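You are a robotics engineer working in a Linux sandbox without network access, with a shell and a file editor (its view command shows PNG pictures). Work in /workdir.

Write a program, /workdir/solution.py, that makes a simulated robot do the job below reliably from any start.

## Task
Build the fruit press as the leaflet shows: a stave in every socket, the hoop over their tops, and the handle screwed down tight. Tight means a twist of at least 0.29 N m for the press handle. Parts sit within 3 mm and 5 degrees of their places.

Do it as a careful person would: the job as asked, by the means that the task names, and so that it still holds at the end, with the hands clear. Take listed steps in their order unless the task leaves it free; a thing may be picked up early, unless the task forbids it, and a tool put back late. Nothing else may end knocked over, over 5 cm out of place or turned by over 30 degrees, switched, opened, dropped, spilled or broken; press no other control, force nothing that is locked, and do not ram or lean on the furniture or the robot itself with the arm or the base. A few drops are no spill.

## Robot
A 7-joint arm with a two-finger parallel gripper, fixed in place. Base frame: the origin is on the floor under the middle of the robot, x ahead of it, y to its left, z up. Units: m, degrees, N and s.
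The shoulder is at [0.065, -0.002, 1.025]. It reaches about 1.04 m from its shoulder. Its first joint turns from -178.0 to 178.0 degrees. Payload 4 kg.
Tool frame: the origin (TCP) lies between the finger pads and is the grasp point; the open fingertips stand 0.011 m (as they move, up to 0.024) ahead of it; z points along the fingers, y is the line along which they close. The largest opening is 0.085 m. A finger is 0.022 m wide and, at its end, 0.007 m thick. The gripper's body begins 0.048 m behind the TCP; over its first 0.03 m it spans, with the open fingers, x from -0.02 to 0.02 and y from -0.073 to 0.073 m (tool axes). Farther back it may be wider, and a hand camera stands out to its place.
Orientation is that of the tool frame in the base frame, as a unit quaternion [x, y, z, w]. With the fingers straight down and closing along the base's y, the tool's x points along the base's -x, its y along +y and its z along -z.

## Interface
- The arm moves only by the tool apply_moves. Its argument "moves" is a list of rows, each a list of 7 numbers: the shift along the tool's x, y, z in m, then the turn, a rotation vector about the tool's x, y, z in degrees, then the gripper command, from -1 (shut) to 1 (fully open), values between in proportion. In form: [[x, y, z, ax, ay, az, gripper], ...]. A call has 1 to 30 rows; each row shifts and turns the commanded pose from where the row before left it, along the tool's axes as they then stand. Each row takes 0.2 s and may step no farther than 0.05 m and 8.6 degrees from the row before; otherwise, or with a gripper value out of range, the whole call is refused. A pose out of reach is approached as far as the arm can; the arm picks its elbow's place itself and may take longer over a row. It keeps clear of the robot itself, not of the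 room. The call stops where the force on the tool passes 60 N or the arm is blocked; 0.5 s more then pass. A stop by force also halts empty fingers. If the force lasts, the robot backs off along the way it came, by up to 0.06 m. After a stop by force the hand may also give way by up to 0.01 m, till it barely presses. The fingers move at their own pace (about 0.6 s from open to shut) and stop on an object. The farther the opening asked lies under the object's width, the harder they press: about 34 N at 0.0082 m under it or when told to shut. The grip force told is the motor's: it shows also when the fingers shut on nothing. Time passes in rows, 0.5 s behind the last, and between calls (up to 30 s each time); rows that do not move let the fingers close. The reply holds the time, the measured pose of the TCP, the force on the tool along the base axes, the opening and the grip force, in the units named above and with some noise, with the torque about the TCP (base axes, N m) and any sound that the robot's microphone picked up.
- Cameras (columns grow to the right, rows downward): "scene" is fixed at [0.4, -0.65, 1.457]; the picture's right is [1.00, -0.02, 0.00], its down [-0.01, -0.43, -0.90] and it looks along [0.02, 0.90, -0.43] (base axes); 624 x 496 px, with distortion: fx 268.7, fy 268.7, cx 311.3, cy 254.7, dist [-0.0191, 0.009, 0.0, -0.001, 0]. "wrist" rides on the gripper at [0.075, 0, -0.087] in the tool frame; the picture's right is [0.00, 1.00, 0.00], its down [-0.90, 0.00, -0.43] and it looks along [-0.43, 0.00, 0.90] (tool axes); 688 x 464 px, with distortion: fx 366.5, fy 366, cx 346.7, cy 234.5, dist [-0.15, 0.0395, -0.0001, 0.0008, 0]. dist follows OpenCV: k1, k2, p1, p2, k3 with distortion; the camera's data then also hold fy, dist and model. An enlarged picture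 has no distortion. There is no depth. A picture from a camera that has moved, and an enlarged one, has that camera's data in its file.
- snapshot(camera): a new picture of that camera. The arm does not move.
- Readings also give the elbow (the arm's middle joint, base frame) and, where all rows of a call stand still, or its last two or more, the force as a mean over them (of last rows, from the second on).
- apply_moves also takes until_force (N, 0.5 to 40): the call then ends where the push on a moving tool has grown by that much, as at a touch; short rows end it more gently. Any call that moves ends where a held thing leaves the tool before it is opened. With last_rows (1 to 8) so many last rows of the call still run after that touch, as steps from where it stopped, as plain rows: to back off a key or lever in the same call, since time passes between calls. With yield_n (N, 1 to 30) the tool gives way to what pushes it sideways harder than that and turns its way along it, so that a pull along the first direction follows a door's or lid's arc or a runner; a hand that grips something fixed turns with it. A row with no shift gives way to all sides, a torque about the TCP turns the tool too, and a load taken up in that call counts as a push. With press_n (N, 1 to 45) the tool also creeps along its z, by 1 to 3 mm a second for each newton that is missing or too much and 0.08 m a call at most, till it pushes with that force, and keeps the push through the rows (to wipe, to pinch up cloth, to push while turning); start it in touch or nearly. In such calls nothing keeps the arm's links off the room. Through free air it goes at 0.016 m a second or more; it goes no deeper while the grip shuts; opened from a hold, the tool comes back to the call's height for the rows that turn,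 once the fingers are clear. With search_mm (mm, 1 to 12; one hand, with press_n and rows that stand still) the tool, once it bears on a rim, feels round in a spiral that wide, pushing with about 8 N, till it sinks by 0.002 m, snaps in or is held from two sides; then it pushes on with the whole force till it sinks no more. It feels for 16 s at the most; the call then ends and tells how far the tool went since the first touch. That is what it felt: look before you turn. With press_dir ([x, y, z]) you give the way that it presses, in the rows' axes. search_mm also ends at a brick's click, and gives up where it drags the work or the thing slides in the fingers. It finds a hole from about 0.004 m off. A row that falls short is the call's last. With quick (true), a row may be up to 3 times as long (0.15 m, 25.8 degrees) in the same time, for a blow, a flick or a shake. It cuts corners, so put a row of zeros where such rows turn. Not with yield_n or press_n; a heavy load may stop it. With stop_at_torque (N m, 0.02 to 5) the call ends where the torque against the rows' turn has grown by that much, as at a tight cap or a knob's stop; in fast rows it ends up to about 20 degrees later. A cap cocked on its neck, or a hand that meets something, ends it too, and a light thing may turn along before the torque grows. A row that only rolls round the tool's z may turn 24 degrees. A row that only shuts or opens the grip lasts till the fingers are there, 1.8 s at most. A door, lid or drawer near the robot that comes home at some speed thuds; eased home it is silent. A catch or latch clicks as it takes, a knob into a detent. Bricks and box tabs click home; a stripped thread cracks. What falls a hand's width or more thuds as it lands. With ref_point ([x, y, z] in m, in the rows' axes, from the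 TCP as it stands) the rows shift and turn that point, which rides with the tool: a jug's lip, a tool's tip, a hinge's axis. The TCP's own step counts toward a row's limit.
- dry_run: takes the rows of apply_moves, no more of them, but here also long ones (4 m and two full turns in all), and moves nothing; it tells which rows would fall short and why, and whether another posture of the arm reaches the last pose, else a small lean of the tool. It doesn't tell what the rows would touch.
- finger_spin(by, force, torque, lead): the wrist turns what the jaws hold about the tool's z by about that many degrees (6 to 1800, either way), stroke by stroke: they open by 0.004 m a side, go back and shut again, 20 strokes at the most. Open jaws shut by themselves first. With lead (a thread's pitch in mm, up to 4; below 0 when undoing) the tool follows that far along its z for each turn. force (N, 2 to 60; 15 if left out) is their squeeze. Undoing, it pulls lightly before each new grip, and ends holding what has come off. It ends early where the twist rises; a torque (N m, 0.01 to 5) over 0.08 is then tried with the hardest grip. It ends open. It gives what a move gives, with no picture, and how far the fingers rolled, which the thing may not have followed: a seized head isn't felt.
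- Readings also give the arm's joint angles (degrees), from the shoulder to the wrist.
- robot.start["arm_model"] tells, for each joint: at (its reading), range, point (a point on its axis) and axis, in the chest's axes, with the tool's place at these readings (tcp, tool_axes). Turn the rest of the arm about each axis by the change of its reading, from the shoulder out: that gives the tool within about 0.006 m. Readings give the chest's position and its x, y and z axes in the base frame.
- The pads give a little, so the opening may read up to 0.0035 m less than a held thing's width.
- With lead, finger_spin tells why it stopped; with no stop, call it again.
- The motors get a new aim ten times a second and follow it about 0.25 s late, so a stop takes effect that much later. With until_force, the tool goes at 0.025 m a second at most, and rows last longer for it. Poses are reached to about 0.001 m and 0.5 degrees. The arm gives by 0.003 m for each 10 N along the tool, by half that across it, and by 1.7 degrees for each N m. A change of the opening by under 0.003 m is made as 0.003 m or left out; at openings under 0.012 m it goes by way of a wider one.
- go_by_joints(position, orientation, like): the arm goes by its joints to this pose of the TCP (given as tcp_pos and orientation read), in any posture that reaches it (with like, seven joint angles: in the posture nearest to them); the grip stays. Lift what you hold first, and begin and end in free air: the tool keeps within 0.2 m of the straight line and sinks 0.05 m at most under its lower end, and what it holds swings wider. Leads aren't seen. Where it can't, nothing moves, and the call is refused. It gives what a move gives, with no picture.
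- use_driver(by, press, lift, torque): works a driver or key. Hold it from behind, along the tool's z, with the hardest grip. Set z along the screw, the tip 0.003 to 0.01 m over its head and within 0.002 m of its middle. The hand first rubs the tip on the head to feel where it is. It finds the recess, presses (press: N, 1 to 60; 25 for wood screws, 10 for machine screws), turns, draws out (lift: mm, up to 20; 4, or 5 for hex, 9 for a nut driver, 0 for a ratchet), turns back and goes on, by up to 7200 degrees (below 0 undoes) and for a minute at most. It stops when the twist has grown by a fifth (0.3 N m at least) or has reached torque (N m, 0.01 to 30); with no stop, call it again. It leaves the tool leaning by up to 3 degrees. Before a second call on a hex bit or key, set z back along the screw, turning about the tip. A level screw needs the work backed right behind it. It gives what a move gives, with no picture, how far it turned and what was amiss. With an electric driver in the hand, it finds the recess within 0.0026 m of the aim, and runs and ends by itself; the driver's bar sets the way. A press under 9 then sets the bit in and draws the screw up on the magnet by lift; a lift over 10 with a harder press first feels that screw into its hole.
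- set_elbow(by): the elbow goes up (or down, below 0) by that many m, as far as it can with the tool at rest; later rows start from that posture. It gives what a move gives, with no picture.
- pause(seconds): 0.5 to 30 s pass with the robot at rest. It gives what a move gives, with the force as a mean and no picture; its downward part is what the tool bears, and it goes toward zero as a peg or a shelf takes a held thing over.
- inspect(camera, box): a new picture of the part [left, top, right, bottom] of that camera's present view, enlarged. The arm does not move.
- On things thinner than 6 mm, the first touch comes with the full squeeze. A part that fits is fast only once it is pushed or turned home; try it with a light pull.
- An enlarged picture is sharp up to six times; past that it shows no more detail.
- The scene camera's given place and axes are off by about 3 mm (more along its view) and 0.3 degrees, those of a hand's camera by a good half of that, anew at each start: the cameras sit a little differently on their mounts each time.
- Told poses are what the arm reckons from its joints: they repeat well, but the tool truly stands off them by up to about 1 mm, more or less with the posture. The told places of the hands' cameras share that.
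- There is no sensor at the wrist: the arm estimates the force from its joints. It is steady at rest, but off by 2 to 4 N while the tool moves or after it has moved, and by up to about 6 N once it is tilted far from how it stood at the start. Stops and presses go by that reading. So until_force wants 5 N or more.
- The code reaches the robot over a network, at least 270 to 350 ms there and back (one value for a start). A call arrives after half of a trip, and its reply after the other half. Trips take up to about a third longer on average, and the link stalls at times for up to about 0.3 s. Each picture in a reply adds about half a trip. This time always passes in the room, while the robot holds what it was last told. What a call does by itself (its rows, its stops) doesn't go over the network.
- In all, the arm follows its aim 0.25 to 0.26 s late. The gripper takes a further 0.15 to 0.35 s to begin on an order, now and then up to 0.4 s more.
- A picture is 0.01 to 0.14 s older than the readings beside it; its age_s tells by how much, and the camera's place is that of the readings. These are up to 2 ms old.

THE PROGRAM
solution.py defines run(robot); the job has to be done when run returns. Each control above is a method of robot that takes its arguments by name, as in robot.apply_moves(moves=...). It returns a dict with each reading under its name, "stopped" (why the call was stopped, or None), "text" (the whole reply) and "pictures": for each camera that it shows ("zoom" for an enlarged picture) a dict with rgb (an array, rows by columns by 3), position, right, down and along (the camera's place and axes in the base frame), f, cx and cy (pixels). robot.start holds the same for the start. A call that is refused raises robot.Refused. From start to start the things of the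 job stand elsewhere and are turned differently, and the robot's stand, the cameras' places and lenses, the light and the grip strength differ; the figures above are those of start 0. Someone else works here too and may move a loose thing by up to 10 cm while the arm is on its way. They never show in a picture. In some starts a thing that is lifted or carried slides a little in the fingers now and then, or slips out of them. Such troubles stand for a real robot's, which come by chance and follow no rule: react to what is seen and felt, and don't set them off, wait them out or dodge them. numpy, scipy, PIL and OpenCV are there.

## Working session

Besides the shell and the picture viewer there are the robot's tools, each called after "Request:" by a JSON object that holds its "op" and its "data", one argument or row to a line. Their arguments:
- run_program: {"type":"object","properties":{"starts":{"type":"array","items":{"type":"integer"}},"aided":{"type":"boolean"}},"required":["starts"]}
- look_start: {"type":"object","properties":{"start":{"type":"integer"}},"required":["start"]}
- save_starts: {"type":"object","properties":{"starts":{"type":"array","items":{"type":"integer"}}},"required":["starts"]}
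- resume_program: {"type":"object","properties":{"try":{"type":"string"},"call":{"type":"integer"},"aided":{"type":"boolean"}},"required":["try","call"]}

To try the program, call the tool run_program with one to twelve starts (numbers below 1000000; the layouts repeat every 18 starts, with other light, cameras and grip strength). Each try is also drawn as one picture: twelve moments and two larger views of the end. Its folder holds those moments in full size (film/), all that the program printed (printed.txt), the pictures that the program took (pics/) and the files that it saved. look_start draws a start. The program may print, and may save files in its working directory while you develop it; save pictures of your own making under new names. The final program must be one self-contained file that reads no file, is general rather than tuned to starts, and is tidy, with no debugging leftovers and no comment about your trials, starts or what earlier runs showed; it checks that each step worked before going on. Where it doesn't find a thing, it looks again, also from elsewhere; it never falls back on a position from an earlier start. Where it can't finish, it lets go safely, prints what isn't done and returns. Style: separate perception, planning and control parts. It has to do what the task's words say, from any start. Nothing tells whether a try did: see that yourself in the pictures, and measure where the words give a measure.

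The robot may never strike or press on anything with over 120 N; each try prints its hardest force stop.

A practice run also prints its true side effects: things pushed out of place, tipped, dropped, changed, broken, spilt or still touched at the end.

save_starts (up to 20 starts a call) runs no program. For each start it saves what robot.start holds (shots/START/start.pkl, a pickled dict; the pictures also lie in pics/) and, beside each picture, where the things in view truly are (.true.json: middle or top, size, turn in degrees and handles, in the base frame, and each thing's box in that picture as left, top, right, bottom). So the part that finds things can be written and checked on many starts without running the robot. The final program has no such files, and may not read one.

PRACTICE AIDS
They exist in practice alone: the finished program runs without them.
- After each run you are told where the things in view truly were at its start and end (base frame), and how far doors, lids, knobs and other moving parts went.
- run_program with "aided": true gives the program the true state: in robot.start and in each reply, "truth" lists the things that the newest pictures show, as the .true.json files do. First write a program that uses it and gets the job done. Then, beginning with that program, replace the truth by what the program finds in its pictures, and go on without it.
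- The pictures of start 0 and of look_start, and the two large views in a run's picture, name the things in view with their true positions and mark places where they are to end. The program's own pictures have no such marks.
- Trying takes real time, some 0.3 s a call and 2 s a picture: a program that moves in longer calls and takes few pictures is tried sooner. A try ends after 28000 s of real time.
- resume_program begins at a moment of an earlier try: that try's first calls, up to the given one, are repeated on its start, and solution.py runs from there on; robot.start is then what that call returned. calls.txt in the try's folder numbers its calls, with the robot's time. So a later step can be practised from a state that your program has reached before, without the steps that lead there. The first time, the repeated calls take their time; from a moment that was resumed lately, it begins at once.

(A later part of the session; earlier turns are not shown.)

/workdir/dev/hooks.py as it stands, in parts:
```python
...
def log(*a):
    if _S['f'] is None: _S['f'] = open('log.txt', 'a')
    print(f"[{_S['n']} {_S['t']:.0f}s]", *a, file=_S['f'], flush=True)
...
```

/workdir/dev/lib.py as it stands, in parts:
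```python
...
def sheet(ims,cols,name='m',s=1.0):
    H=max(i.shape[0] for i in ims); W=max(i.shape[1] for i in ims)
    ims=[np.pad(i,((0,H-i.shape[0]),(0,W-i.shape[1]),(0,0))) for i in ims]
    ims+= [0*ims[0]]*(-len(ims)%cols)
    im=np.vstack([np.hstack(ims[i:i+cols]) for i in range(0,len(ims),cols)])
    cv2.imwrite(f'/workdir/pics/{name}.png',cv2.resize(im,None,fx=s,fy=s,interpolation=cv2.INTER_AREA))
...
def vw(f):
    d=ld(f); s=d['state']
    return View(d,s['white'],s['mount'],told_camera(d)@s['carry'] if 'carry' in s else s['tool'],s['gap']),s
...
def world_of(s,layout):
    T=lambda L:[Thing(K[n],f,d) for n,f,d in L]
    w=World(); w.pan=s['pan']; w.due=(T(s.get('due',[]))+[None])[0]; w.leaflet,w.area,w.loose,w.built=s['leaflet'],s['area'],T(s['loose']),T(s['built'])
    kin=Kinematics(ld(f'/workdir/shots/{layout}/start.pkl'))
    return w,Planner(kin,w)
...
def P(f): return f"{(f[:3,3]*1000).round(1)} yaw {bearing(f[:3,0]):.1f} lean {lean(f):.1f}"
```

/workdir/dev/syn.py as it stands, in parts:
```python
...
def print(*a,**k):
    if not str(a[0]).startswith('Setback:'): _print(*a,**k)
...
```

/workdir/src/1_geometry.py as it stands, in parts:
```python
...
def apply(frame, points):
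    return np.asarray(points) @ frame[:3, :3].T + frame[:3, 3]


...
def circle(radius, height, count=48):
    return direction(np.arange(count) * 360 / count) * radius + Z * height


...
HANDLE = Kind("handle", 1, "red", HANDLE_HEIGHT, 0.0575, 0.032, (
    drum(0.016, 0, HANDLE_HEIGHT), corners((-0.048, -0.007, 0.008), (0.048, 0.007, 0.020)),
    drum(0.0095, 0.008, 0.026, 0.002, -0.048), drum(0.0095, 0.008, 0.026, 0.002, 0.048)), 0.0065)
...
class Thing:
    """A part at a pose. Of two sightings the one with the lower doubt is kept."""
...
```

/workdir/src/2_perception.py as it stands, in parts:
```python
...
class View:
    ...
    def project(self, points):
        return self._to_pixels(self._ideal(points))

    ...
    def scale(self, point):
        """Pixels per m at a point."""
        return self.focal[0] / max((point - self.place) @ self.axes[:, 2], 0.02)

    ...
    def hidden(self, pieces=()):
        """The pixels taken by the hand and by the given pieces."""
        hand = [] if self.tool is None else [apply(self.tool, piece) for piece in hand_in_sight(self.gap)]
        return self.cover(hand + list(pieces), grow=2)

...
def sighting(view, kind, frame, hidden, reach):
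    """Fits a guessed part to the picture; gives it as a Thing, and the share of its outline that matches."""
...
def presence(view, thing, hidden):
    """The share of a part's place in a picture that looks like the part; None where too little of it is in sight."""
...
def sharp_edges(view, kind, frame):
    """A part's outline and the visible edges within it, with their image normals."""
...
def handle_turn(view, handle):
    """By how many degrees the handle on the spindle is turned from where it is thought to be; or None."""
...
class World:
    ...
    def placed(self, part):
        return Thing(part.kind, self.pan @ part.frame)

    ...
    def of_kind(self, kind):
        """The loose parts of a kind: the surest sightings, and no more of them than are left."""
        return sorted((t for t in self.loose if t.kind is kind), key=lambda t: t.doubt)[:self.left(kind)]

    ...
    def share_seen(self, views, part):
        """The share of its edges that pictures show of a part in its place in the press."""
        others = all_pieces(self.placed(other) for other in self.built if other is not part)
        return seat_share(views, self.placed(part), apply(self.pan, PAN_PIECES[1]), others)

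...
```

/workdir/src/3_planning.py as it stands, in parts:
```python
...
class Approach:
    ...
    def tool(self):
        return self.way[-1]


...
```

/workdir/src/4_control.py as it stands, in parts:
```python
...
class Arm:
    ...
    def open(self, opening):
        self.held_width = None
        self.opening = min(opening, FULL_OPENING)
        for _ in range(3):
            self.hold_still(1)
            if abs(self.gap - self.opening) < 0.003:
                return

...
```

```bash
cd /workdir; ls runs/038_start1101 | grep -E "^07[0-3]" | tr '\n' ' '; cat dev/lib.py; cat dev/hooks.py
```

```text
0700.pkl 0700_look.jpg 0702.pkl 0702_look.jpg 0704.pkl 0704_look.jpg 0706.pkl 0706_look.jpg 0709.pkl 0709_look.jpg 0709_seen.jpg 0713.pkl 0716.pkl 0716_hold.jpg 0721.pkl 0721_after.jpg 0725.pkl 0725_look.jpg 0727.pkl 0727_look.jpg 0729.pkl 0729_look.jpg 0731.pkl 0731_look.jpg 0733.pkl 0733_look.jpg 0735.pkl 0735_look.jpg 0737.pkl 0737_look.jpg 0739.pkl 0739_look.jpg import glob,pickle,json,sys,time
for _f in sorted(glob.glob('/workdir/src/[0-9]_*.py')): exec(compile(open(_f).read(),_f,'exec'))
np.set_printoptions(precision=2,suppress=True,linewidth=170)
def ld(f):
    d=pickle.load(open(f,'rb'))
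    if 'png' in d: d['rgb']=cv2.imdecode(d['png'],1)
    return d
def draw(view,things=(),hidden=None,pan=None,im=None):
    im=view.picture['rgb'][...,::-1].copy() if im is None else im
    if hidden is not None: cv2.drawContours(im,cv2.findContours(hidden.astype(np.uint8),cv2.RETR_LIST,cv2.CHAIN_APPROX_NONE)[0],-1,(255,0,0),1)
    pts=[apply(t.frame,outline(view,t.kind,t.frame)[0]) for t in things]
    if pan is not None: pts.append(apply(pan,pan_edges()[0]))
    for P in pts:
        for u in view.project(P): cv2.circle(im,tuple(int(v) for v in np.round(u)),0,(0,255,0),-1)
    for t in things: cv2.putText(im,t.kind.name[:2],tuple(int(v) for v in view.project(t.middle)),0,0.4,(255,255,0),1)
    return im
def sheet(ims,cols,name='m',s=1.0):
    H=max(i.shape[0] for i in ims); W=max(i.shape[1] for i in ims)
    ims=[np.pad(i,((0,H-i.shape[0]),(0,W-i.shape[1]),(0,0))) for i in ims]
    ims+= [0*ims[0]]*(-len(ims)%cols)
    im=np.vstack([np.hstack(ims[i:i+cols]) for i in range(0,len(ims),cols)])
    cv2.imwrite(f'/workdir/pics/{name}.png',cv2.resize(im,None,fx=s,fy=s,interpolation=cv2.INTER_AREA))
def truth(s):
    th={}
    for c in ['scene','wrist']:
        for t in json.load(open(f'/workdir/shots/{s}/pics/000_{c}.true.json'))['things']: th[(t['name'],tuple(t['centre']))]=t
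    return list(th.values())
K={k.name:k for k in KINDS}
def vw(f):
    d=ld(f); s=d['state']
    return View(d,s['white'],s['mount'],told_camera(d)@s['carry'] if 'carry' in s else s['tool'],s['gap']),s
def dhold(a,b,gap):
    pads=Z*(fingertip(gap)-0.01); d=a@inverse(b); return np.r_[(apply(d,pads)-pads)*1000,turn_vector(d[:3,:3])]
def world_of(s,layout):
    T=lambda L:[Thing(K[n],f,d) for n,f,d in L]
    w=World(); w.pan=s['pan']; w.due=(T(s.get('due',[]))+[None])[0]; w.leaflet,w.area,w.loose,w.built=s['leaflet'],s['area'],T(s['loose']),T(s['built'])
    kin=Kinematics(ld(f'/workdir/shots/{layout}/start.pkl'))
    return w,Planner(kin,w)
def plot(w,hands=(),extra=(),size=500):
    c=w.pan[:2,3]; k=size/1.3; im=np.full((size,size,3),255,np.uint8)
    px=lambda P:np.round(np.stack([size/2-(P[...,1]-c[1])*k,size*0.4-(P[...,0]-c[0])*k],-1)).astype(np.int32)
    def poly(P,col,fill=False):
        h=cv2.convexHull(px(P)); cv2.fillPoly(im,[h],col) if fill else cv2.polylines(im,[h],True,col,1)
    if w.area is not None: poly(w.area[:,0],(200,200,200))
    for P in w.press_pieces(): poly(P,(0,0,200))
    for t in w.loose:
        for P in t.pieces(): poly(P,(40,110,160),True)
    if w.leaflet is not None: poly(apply(w.leaflet,corners((0,-.21,0),(.17,.21,0))),(0,160,0))
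    for tool,gap in hands:
        for sd in hand_solids(gap): poly(apply(tool,sd.vertices()),(80,80,80))
    for t in extra:
        for P in t.pieces(): poly(P,(255,0,0),True)
    cv2.circle(im,tuple(int(v) for v in px(np.array([0.06,0]))),12,(0,0,0),1)
    return im
def last(run,s,first=False):
    fs=sorted(glob.glob(f'/workdir/runs/{run}_start{s}/state_setback*.pkl'),key=lambda f:int(f.split('setback')[1][:-4]))
    st=ld(fs[0 if first else -1]); w,pl=world_of(st,s%18); held=[Thing(K[n],f) for n,f,_ in st['held']]
    return st,w,pl,(held+[None])[0]
def log(*a): print(*a)
def P(f): return f"{(f[:3,3]*1000).round(1)} yaw {bearing(f[:3,0]):.1f} lean {lean(f):.1f}"
import pickle, time, os
np.set_printoptions(precision=2, suppress=True, linewidth=200)
_S = dict(n=0, t=0.0, t0=time.time(), f=None)
def log(*a):
    if _S['f'] is None: _S['f'] = open('log.txt', 'a')
    print(f"[{_S['n']} {_S['t']:.0f}s]", *a, file=_S['f'], flush=True)
def P(f):
    return f"{(f[:3,3]*1000).round(1)} yaw {bearing(f[:3,0]):.1f} lean {lean(f):.1f}"
def show(name, view, things=(), hidden=None, pan=None):
    im = view.picture['rgb'][..., ::-1].copy()
    if hidden is not None: cv2.drawContours(im, cv2.findContours(hidden.astype(np.uint8), cv2.RETR_LIST, cv2.CHAIN_APPROX_NONE)[0], -1, (255, 0, 0), 1)
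    pts = [(apply(t.frame, outline(view, t.kind, t.frame)[0]), (0, 255, 0)) for t in things]
    if pan is not None: pts.append((apply(pan, pan_edges()[0]), (255, 255, 0)))
    for Q, c in pts:
        for u in view.project(Q): cv2.circle(im, tuple(int(v) for v in np.round(u)), 0, c, -1)
    os.makedirs('d', exist_ok=True)
    cv2.imwrite(f"{_S['n']:04d}_{name}.jpg", im, [1, 92])
def _state(job):
    w = job.world
    if w.pan is None: return None
    T = lambda L: [(t.kind.name, t.frame, t.doubt) for t in L]
    return dict(pan=w.pan, leaflet=w.leaflet, area=w.area, loose=T(w.loose), built=T(w.built), held=T([job.held] if job.held else []), due=T([w.due] if w.due else []),
                carry=rigid(np.median(job.eyes.tool_from_camera, 0)) if job.eyes.tool_from_camera else np.eye(4), aim=job.arm.aim, mount=job.eyes.mount, white=job.eyes.white, opening=job.arm.opening, held_width=job.arm.held_width, tool=job.arm.tool, gap=job.arm.gap, q=job.arm.q,
                reading={k: v for k, v in job.arm.reading.items() if k != 'pictures'})
def _restore(job, s):
    K = {k.name: k for k in KINDS}; T = lambda L: [Thing(K[n], f, d) for n, f, d in L]
    w = job.world = World(); w.pan = s['pan']; w.leaflet, w.area, w.loose, w.built = s['leaflet'], s['area'], T(s['loose']), T(s['built'])
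    w.due = (T(s.get('due', [])) + [None])[0]; job.planner = Planner(job.kin, w); job.held = (T(s['held']) + [None])[0]
    job.eyes.mount, job.eyes.white, job.arm.opening, job.arm.held_width = s['mount'], s['white'], s['opening'], s['held_width']
    job.arm.reading = s['reading']; job.arm.aim = s.get('aim', s['tool']); job.eyes.tool_from_camera = [s['carry']] * 9 if 'carry' in s else []
def mark(job, name):
    log('MARK', name); pickle.dump(_state(job), open(f'state_{name}.pkl', 'wb'))
class Spy:
    def __init__(s, robot): s._r = robot; s.start = robot.start; s.Refused = robot.Refused; s.job = None; s.f = open('trace.txt', 'w'); s.truth = None
    def __getattr__(s, name):
        def call(**kw):
            r = getattr(s._r, name)(**kw); _S['n'] += 1; _S['t'] = r.get('time_s', _S['t'])
            k = {a: (b if a != 'moves' else (len(b), (np.sum(b, 0)[:6] * [1e3, 1e3, 1e3, 1, 1, 1]).round(1).tolist(), round(b[-1][6], 2))) for a, b in kw.items() if a not in ('position', 'orientation', 'like')}
            print(_S['n'], _S['t'], name, k, '->', *[r.get(x) for x in ('tcp_pos', 'force', 'moment', 'finger_gap', 'grasp_force', 'joint angles') if x in r], file=s.f, flush=True)
            known = ('time_s', 'tcp_pos', 'orientation', 'force', 'mean force', 'moment', 'finger_gap', 'grasp_force', 'joint angles', 'elbow', 'joints allow', 'chest', 'pictures')
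            extra = [l for l in r['text'].split('\n') if not l.startswith(known)]
            if extra and name not in ('snapshot', 'inspect'): log('   !', name, ' | '.join(extra).replace("the force on the tool changed by as much as was asked; the commanded pose now lies on the row's line, as far along as the tool got", 'touch')[:300])
            if r.get('pictures'): s.truth = r.get('truth')
            for pic in r.get('pictures', {}).values():
                d = {a: b for a, b in pic.items() if a != 'rgb'}; d['png'] = cv2.imencode('.png', pic['rgb'])[1]; d['state'] = _state(s.job); d['truth'] = r.get('truth')
                pickle.dump(d, open(f"{_S['n']:04d}.pkl", 'wb'))
            return r
        return call
def begin(robot, state=None, layout=None):
    spy = Spy(robot)
    if state: spy.start = pickle.load(open(f'/workdir/shots/{layout}/start.pkl', 'rb'))
    job = spy.job = Job(spy)
    if state: _restore(job, pickle.load(open(state, 'rb')))
    return job
def side(job, name, pts):
    v = View(job.robot.start['pictures']['scene'])
    show(name, View(job.robot.inspect(camera='scene', box=v.box_around(pts))['pictures']['zoom']))
def SPOIL(): return np.zeros(3)
FURTHER=0
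```

```bash
cd /workdir; sed -n 590,612p src/2_perception.py; grep -n "HANDLE" src/1_geometry.py; cat > dev/t.py <<'E'
exec(open('/workdir/dev/lib.py').read())
ims=[]
for n in (721,725,727,729,731):
    v,s=vw(f'/workdir/runs/038_start1101/{n:04d}.pkl'); w,pl=world_of(s,3)
    th=w.placed(w.due)
    print(n,w.share_seen([v],w.due), presence(v,th,v.hidden()), sighting(v,HANDLE,th.frame,v.hidden(),0.004)[1], handle_turn(v,th))
    c=v.project(th.middle).astype(int); z=4; h=int(0.075*v.scale(th.middle))
    x0,y0=max(c[0]-h,0),max(c[1]-h,0)
    z=450/(2*h)
    im=cv2.resize(v.picture['rgb'][y0:c[1]+h,x0:c[0]+h,::-1],None,fx=z,fy=z,interpolation=cv2.INTER_CUBIC)
    for u in v.project(apply(th.frame,sharp_edges(v,HANDLE,th.frame)[0])): cv2.circle(im,tuple(int(a) for a in ((u-[x0,y0]+.5)*z)),1,(0,255,0),-1)
    ims.append(im)
sheet(ims,3)
E
python3 dev/t.py
```

```text
# ------------------------------------------------------------------ the part in the hand, and in its place

def sharp_edges(view, kind, frame):
    """A part's outline and the visible edges within it, with their image normals."""
    eye = apply(inverse(frame), view.place)
    rays = circle(1.0, 0.0, 60)
    points, outward = np.zeros((0, 3)), np.zeros((0, 3))
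    if 0 < kind.bore < 0.01:
        bevel = 0.002 if kind is BLOCK else 0.001
        top, bottom = rays * kind.bore + Z * (kind.height - bevel), rays * kind.bore + Z * bevel
        passing = bottom + (eye - bottom) * (top[0, 2] - bevel) / (eye[2] - bevel)
        through = np.linalg.norm(passing[:, :2], axis=1) < kind.bore - 0.001
        points, outward = np.vstack([top, bottom[through]]), np.vstack([rays, rays[through]])
    if kind is PLATE:
        points = np.vstack([points, rays * (PLATE_HUB_RADIUS - 0.0005) + Z * (kind.height - 0.0005)])
        outward = np.vstack([outward, rays])
    border, normals = outline(view, kind, frame)
    return np.vstack([border, points]), np.vstack([normals, level_normals(view, frame, points, outward)])


def fit_hold(view, held, enough=0.92):
    """The held part's pose in the tool frame, and the share of its edges that match.
29:PLATE_HEIGHT, BLOCK_HEIGHT, COLLAR_HEIGHT, HANDLE_HEIGHT = 0.030, 0.036, 0.012, 0.024
32:HANDLE_SEAT = PAN_FLOOR + PLATE_HEIGHT + 3 * BLOCK_HEIGHT + COLLAR_HEIGHT
167:HANDLE = Kind("handle", 1, "red", HANDLE_HEIGHT, 0.0575, 0.032, (
168:    drum(0.016, 0, HANDLE_HEIGHT), corners((-0.048, -0.007, 0.008), (0.048, 0.007, 0.020)),
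170:KINDS = (PLATE, BLOCK, STAVE, HOOP, COLLAR, HANDLE)
277:    if kind in (STAVE, HANDLE):
    seat [-0.24 -0.81 -0.35  0.75 -0.37 -0.44] 232
  handle [-2.7  0.4  0. ] yaw -0.5 lean 0.0 0.55
721 0.4267241379310345 0.8265283103992781 0.56 -0.5119678098414795
    seat [ 0.22 -0.15 -0.18  0.21  0.33 -0.38] 140
  handle [-0.3 -0.1  0. ] yaw -0.2 lean 0.0 0.56
725 0.7357142857142858 0.8816432498472816 0.5594405594405595 -0.16771330754858127
    seat [ 0.2   2.08 -2.06 -3.02 -0.04 -0.48] 153
  handle [ 6.  -0.5  0. ] yaw -0.3 lean 0.0 0.51
727 0.5686274509803921 0.9023878858474083 0.5078125 -0.3006986205794817
    seat [ 0.65  0.13  0.52  0.02  0.54 -0.03] 175
  handle [3.  4.6 0. ] yaw 57.4 lean 0.0 0.31
729 0.4057142857142857 0.7299758144828568 0.4962962962962963 None
    seat [ 0.27 -1.71 -1.61  2.93  0.42 -0.86] 159
  handle [-4.8  0.2  0. ] yaw -0.1 lean 0.0 0.44
731 0.5345911949685535 0.8983576432755255 0.4566929133858268 None
```

View /workdir/pics/m.png

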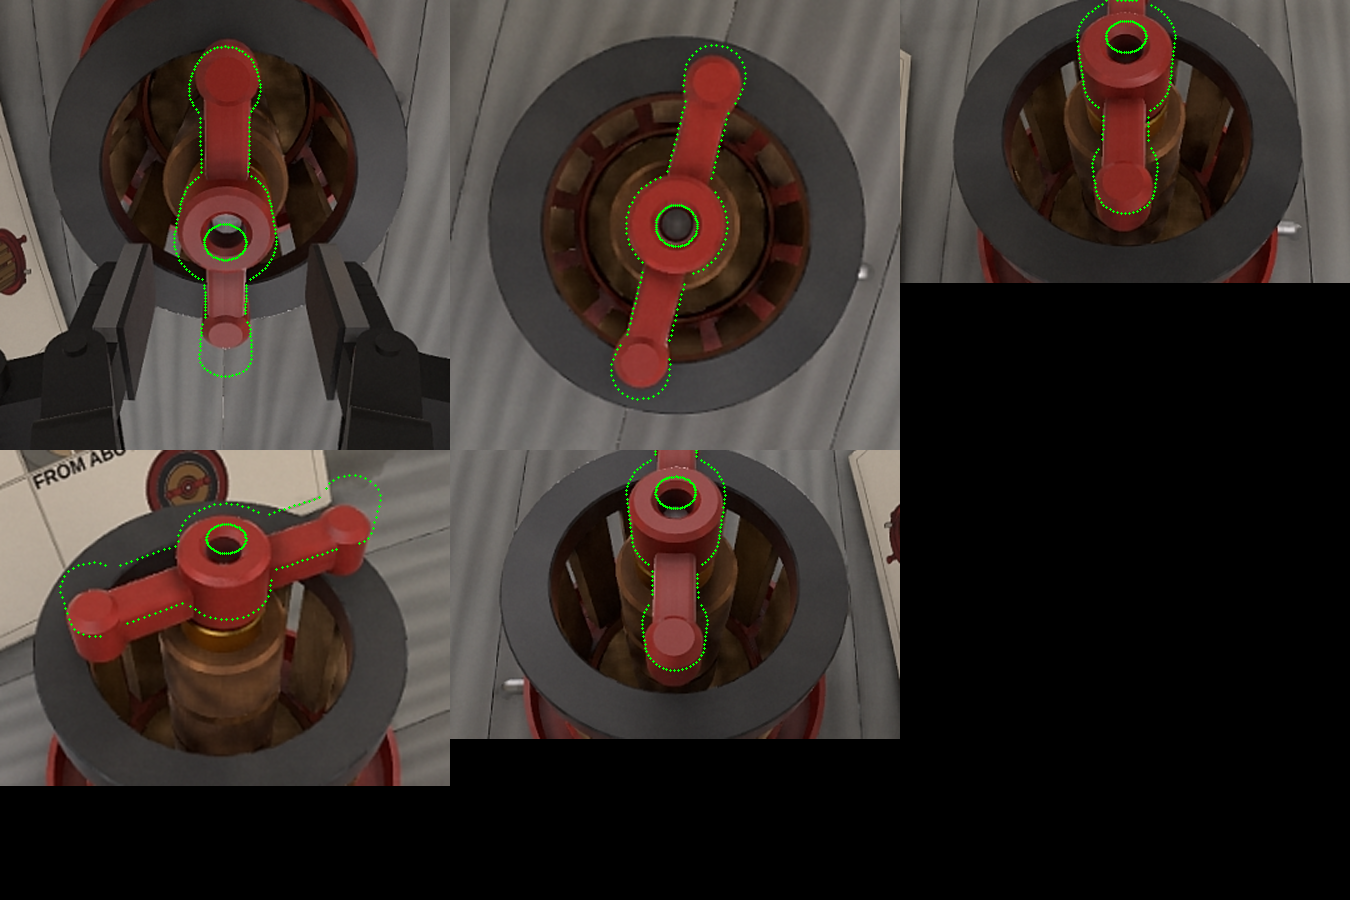

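```bash
cd /workdir; sed -n 20,45p src/1_geometry.py; sed -n 135,215p src/1_geometry.py; grep -n "HANDLE" src/3_planning.py src/2_perception.py; cat > dev/t.py <<'E'
exec(open('/workdir/dev/lib.py').read())
ims=[]
def crop(v,th,mark=False):
    c=v.project(th.middle).astype(int); h=int(0.075*v.scale(th.middle))
    x0,y0=max(c[0]-h,0),max(c[1]-h,0)
    z=400/(2*h)
    im=cv2.resize(v.picture['rgb'][y0:c[1]+h,x0:c[0]+h,::-1],None,fx=z,fy=z,interpolation=cv2.INTER_CUBIC)
    if mark:
      for u in v.project(apply(th.frame,sharp_edges(v,HANDLE,th.frame)[0])): cv2.circle(im,tuple(int(a) for a in ((u-[x0,y0]+.5)*z)),1,(0,255,0),-1)
    return im
v,s=vw(f'/workdir/runs/038_start1101/0709.pkl'); w,pl=world_of(s,3); th=w.of_kind(HANDLE)[0]; print(P(th.frame))
for n in (698,700,702,704,706,709):
    try: v,s=vw(f'/workdir/runs/038_start1101/{n:04d}.pkl')
    except Exception as e: print(n,e); continue
    ims.append(crop(v,th,True))
v,s=vw(f'/workdir/runs/038_start1101/0689.pkl'); w,pl=world_of(s,3); th=w.of_kind(HANDLE)[0]; ims.append(crop(v,th,True))
v,s=vw(f'/workdir/runs/038_start1101/0716.pkl'); n,f,_=s['held'][0]; ims.append(crop(v,Thing(HANDLE,v.tool@f),True))
sheet(ims,4,s=0.9)
E
python3 dev/t.py
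```

```text
MM = 0.001
X, Y, Z = np.eye(3)

STAVE_WIDTH, STAVE_THICK, STAVE_LENGTH = 0.022, 0.012, 0.125
SOCKETS, SOCKET_CIRCLE, SOCKET_WIDTH, SOCKET_THICK = 12, 0.064, 0.0227, 0.0127
PAN_LEGS, PAN_FLOOR, PAN_RADIUS = 0.030, 0.040, 0.099
RING_TOP, RING_RADIUS = 0.058, 0.0753
RIM_TOP, RIM_INNER = 0.054, 0.0949
SPINDLE_TOP, SPINDLE_RADIUS, THREAD_PITCH, THREAD_LENGTH = 0.207, 0.006, 0.002, 0.008
PLATE_HEIGHT, BLOCK_HEIGHT, COLLAR_HEIGHT, HANDLE_HEIGHT = 0.030, 0.036, 0.012, 0.024
HOOP_OUTER, HOOP_INNER, HOOP_HEIGHT, HOOP_LIP = 0.075, 0.052, 0.020, 0.0075
HOOP_SEAT = PAN_FLOOR + STAVE_LENGTH - 0.016
HANDLE_SEAT = PAN_FLOOR + PLATE_HEIGHT + 3 * BLOCK_HEIGHT + COLLAR_HEIGHT
PLATE_HUB_RADIUS = 0.020
LEAFLET_WIDTH, LEAFLET_DEPTH, LEAFLET_HEIGHT = 0.42, 0.17, 0.265
PAD_HALF_WIDTH = 0.011
FULL_OPENING = 0.085
CAMERA_PLACE = np.array([0.075, 0.0, -0.0875])


def unit(v):
    v = np.asarray(v, float)
    return v / np.maximum(np.linalg.norm(v, axis=-1, keepdims=True), 1e-12)


def wrap(angle, period=360.0):

@dataclass(frozen=True, eq=False)
class Kind:
    """A kind of part, made of convex pieces. Its origin is the middle of its foot; built in, its z points up."""
    name: str
    count: int
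    colour: str
    height: float
    radius: float
    grip_width: float
    pieces: tuple
    bore: float = 0.0

    @property
    def middle(self):
        return Z * self.height / 2

    @property
    def rests(self):
        """The rotations with which it stands firm and ready for use; a stave may also lie."""
        ways = [0 * X, 180 * X, 90 * X, 270 * X, 90 * Y, 270 * Y]
        return [turn(way) for way in ways[:{"stave": 6, "block": 2, "collar": 2}.get(self.name, 1)]]


STAVE = Kind("stave", SOCKETS, "wood", STAVE_LENGTH, 0.0125, STAVE_WIDTH, (np.vstack([
    corners((-0.011, -0.006, 0.003), (0.011, 0.006, STAVE_LENGTH - 0.003)),
    corners((-0.0095, -0.0045, 0.0), (0.0095, 0.0045, STAVE_LENGTH))]),))
PLATE = Kind("plate", 1, "wood", PLATE_HEIGHT, 0.051, 0.040, (drum(0.051, 0, 0.014),), 0.0068)
BLOCK = Kind("block", 3, "wood", BLOCK_HEIGHT, 0.025, 0.050, (drum(0.025, 0, BLOCK_HEIGHT, 0.002),), 0.0068)
COLLAR = Kind("collar", 1, "wood", COLLAR_HEIGHT, 0.016, 0.032, (drum(0.016, 0, COLLAR_HEIGHT),), 0.0067)
HOOP = Kind("hoop", 1, "dark", HOOP_HEIGHT, HOOP_OUTER, HOOP_OUTER - HOOP_INNER,
            (drum(HOOP_OUTER, 0, HOOP_HEIGHT, 0.0005),), HOOP_INNER)
HANDLE = Kind("handle", 1, "red", HANDLE_HEIGHT, 0.0575, 0.032, (
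    drum(0.016, 0, HANDLE_HEIGHT), corners((-0.048, -0.007, 0.008), (0.048, 0.007, 0.020)),
    drum(0.0095, 0.008, 0.026, 0.002, -0.048), drum(0.0095, 0.008, 0.026, 0.002, 0.048)), 0.0065)
KINDS = (PLATE, BLOCK, STAVE, HOOP, COLLAR, HANDLE)
HOOP_SECTORS = tuple(np.array([direction(a + b) * r + Z * z for b in (0, 15) for r, z in (
    (HOOP_INNER, HOOP_LIP), (HOOP_INNER, HOOP_HEIGHT), (HOOP_OUTER, 0), (HOOP_OUTER, HOOP_HEIGHT))])
    for a in range(0, 360, 15))
PAN_PIECES = (drum(PAN_RADIUS, 0.0, RING_TOP), drum(SPINDLE_RADIUS, PAN_FLOOR, SPINDLE_TOP))


def socket_pose(index):
    """Where a stave stands, in the pan's frame; the pan's x points away from its spout."""
    angle = (index + 0.5) * 360 / SOCKETS
    return pose(direction(angle) * SOCKET_CIRCLE + Z * PAN_FLOOR, turn(Z * (angle + 90)))


def fingertip(gap):
    """How far the fingertips stand ahead of the TCP; they swing on links as they close."""
    return float(np.sqrt(0.05715 ** 2 - (gap / 2 - 0.005) ** 2) - 0.0326)


@dataclass(frozen=True, eq=False)
class Solid:
    """A box, or a cylinder about its z, and the extra room that it is to be given."""
    frame: np.ndarray
    half: np.ndarray
    round: bool = False
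    margin: float = 0.0

    @staticmethod
    def between(low, high, **more):
        low, high = np.array(low) * MM, np.array(high) * MM
        return Solid(pose((low + high) / 2), abs(high - low) / 2, **more)

    def vertices(self):
        if self.round:
            return apply(self.frame, np.vstack([circle(self.half[0], s * self.half[2], 16) for s in (-1, 1)]))
        return apply(self.frame, corners(-self.half, self.half))

    def distance(self, points):
        local = abs((points - self.frame[:3, 3]) @ self.frame[:3, :3])
        if self.round:
            out = np.stack([np.hypot(local[:, 0], local[:, 1]), local[:, 2]], -1) - self.half[1:]
        else:
            out = local - self.half
        return np.linalg.norm(np.maximum(out, 0), axis=-1) + np.minimum(out.max(-1), 0) - self.margin


@lru_cache(maxsize=None)
src/3_planning.py:169:        return parts + [Thing(HOOP, pose(Z * HOOP_SEAT)), Thing(COLLAR, pose(Z * (HANDLE_SEAT - COLLAR_HEIGHT))),
src/3_planning.py:170:                        Thing(HANDLE, pose(Z * (HANDLE_SEAT + THREAD_LENGTH - THREAD_PITCH / 2)))]
src/3_planning.py:271:            floor = {PLATE: 0.016, BLOCK: 0.014, COLLAR: 0.002, HANDLE: 0.005}[kind]
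src/3_planning.py:272:            headings = (0, 180) if kind is HANDLE else self.HEADINGS
src/2_perception.py:416:        yield lying(HANDLE, 0.034, upright)
src/2_perception.py:433:    spread = (30, 30, 30 if kind in (STAVE, HANDLE) or lean(frame) > 45 else 0.01)
src/2_perception.py:704:    seen, share = sighting(view, HANDLE, frame, hidden, 0.006)
src/2_perception.py:815:                sights = [(v, self.explained(v) | v.cover(self.press_pieces()[:kind is HANDLE], 5)) for v in views]
[416.1  -6.8 740.2] yaw 29.2 lean 0.0
698 [Errno 2] No such file or directory: '/workdir/runs/038_start1101/0698.pkl'
```

View /workdir/pics/m.png

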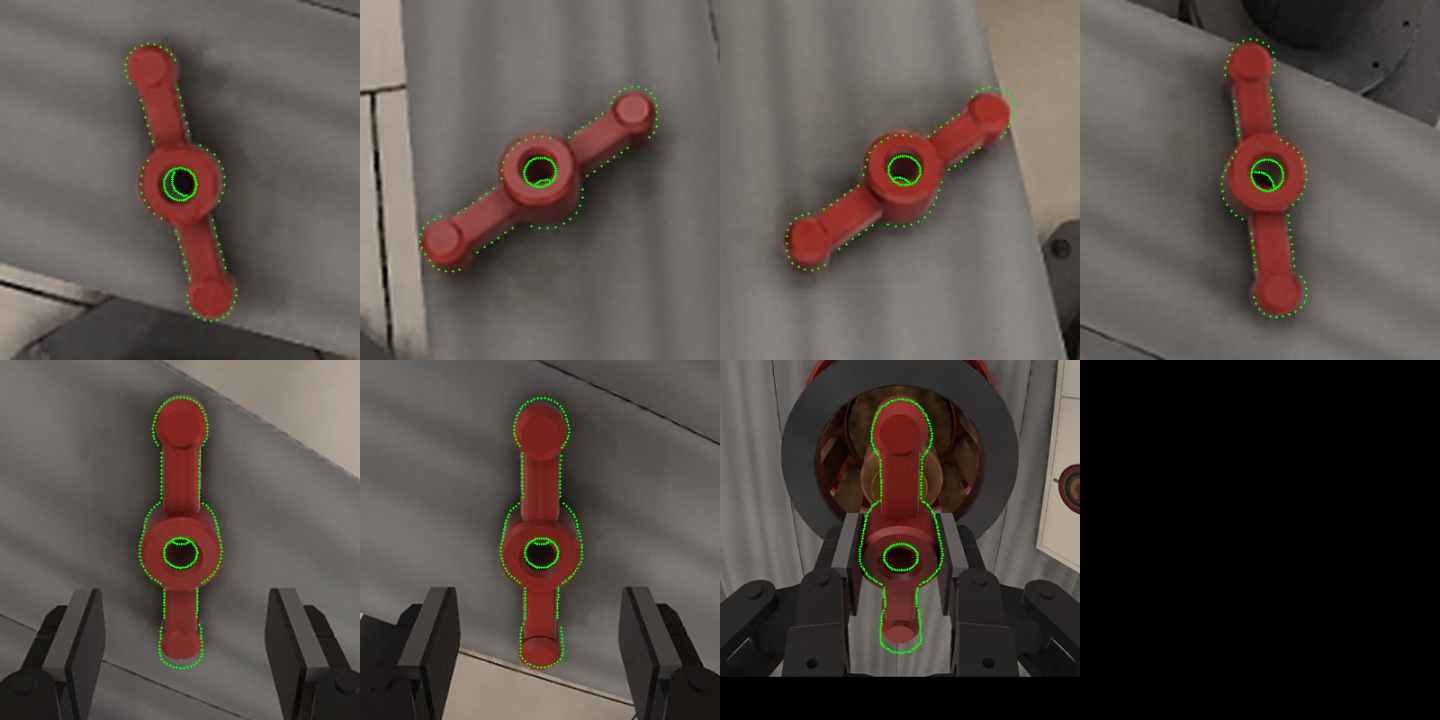

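```bash
cd /workdir; cat > dev/t.py <<'E'
import glob,re,collections,os
cnt=collections.Counter(); takes=collections.Counter(); n=0; per=[]
for d in sorted(glob.glob('runs/*_start*')):
    f=d+'/log.txt'
    if not os.path.exists(f): continue
    L=open(f).read().split('\n')
    if not any('mount' in l for l in L): continue
    k=None; s=[]; 
    for l in L:
        m=re.search(r'\] take (\w+)',l)
        if m: k=m.group(1); takes[k]+=1
        if 'held thing left' in l: cnt[k]+=1; s.append(k)
    if sum('] take ' in l for l in L)>10:
        n+=1; per.append(len(s))
        p=open(d+'/printed.txt').read()
        if 'GAVE' in p or set(s)&{'plate','hoop','handle'}: print(d[5:],len(s),[x for x in s if x in('plate','hoop','handle','collar')], [l[:90] for l in p.split('\n') if 'GAVE' in l])
print(n,cnt,takes,collections.Counter(per))
E
python3 dev/t.py
```

```text
019_start1 0 [] ["GAVE UP Setback('the handle did not go home')"]
019_start11 1 [] ["GAVE UP Setback('no pose within reach is clear')"]
019_start3 0 [] ["GAVE UP Setback('no clear way was found')"]
019_start7 2 [] ["GAVE UP Setback('no clear way was found')"]
020_start2 0 [] ['GAVE UP Setback("the fingers missed the handle\'s hub")']
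020_start3 2 ['collar', 'collar'] ['GAVE UP Setback("the fingers missed the handle\'s hub")']
020_start9 1 [] ['GAVE UP Setback("the fingers missed the handle\'s hub")']
021_start15 0 [] ["GAVE UP Setback('the hoop does not lie as it did')"]
021_start17 1 [] ["GAVE UP Setback('no hoop can be taken')"]
021_start5 0 [] ["GAVE UP Setback('no stave can be taken')"]
021_start6 2 [] ["GAVE UP Setback('no stave can be taken')"]
023_start10 5 ['hoop'] []
023_start11 2 ['plate', 'collar'] []
023_start13 2 ['hoop'] []
023_start6 1 [] ["GAVE UP Setback('no stave can be taken')"]
023_start7 2 [] ["GAVE UP Setback('no stave can be taken')"]
026_start53 2 ['hoop'] []
027_start18 1 [] ["GAVE UP NoWay('no pose within reach is clear')"]
027_start19 5 [] ["GAVE UP Setback('no handle can be taken')"]
027_start20 0 [] ["GAVE UP Setback('no collar can be taken')"]
027_start22 0 [] ["GAVE UP NoWay('no pose within reach is clear')"]
031_start89 8 ['plate', 'plate'] []
038_start1062 3 ['hoop', 'hoop'] []
038_start1069 2 ['plate'] []
038_start1101 7 ['handle'] ["GAVE UP Setback('no handle can be taken') ['1 x handle', 'tightening the handle']"]
73 Counter({'stave': 61, 'block': 8, 'plate': 7, 'collar': 6, 'hoop': 5, 'handle': 1}) Counter({'stave': 1887, 'block': 279, 'plate': 133, 'hoop': 77, 'collar': 72, 'handle': 65}) Counter({0: 39, 2: 13, 1: 10, 3: 5, 5: 3, 4: 1, 8: 1, 7: 1})
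```

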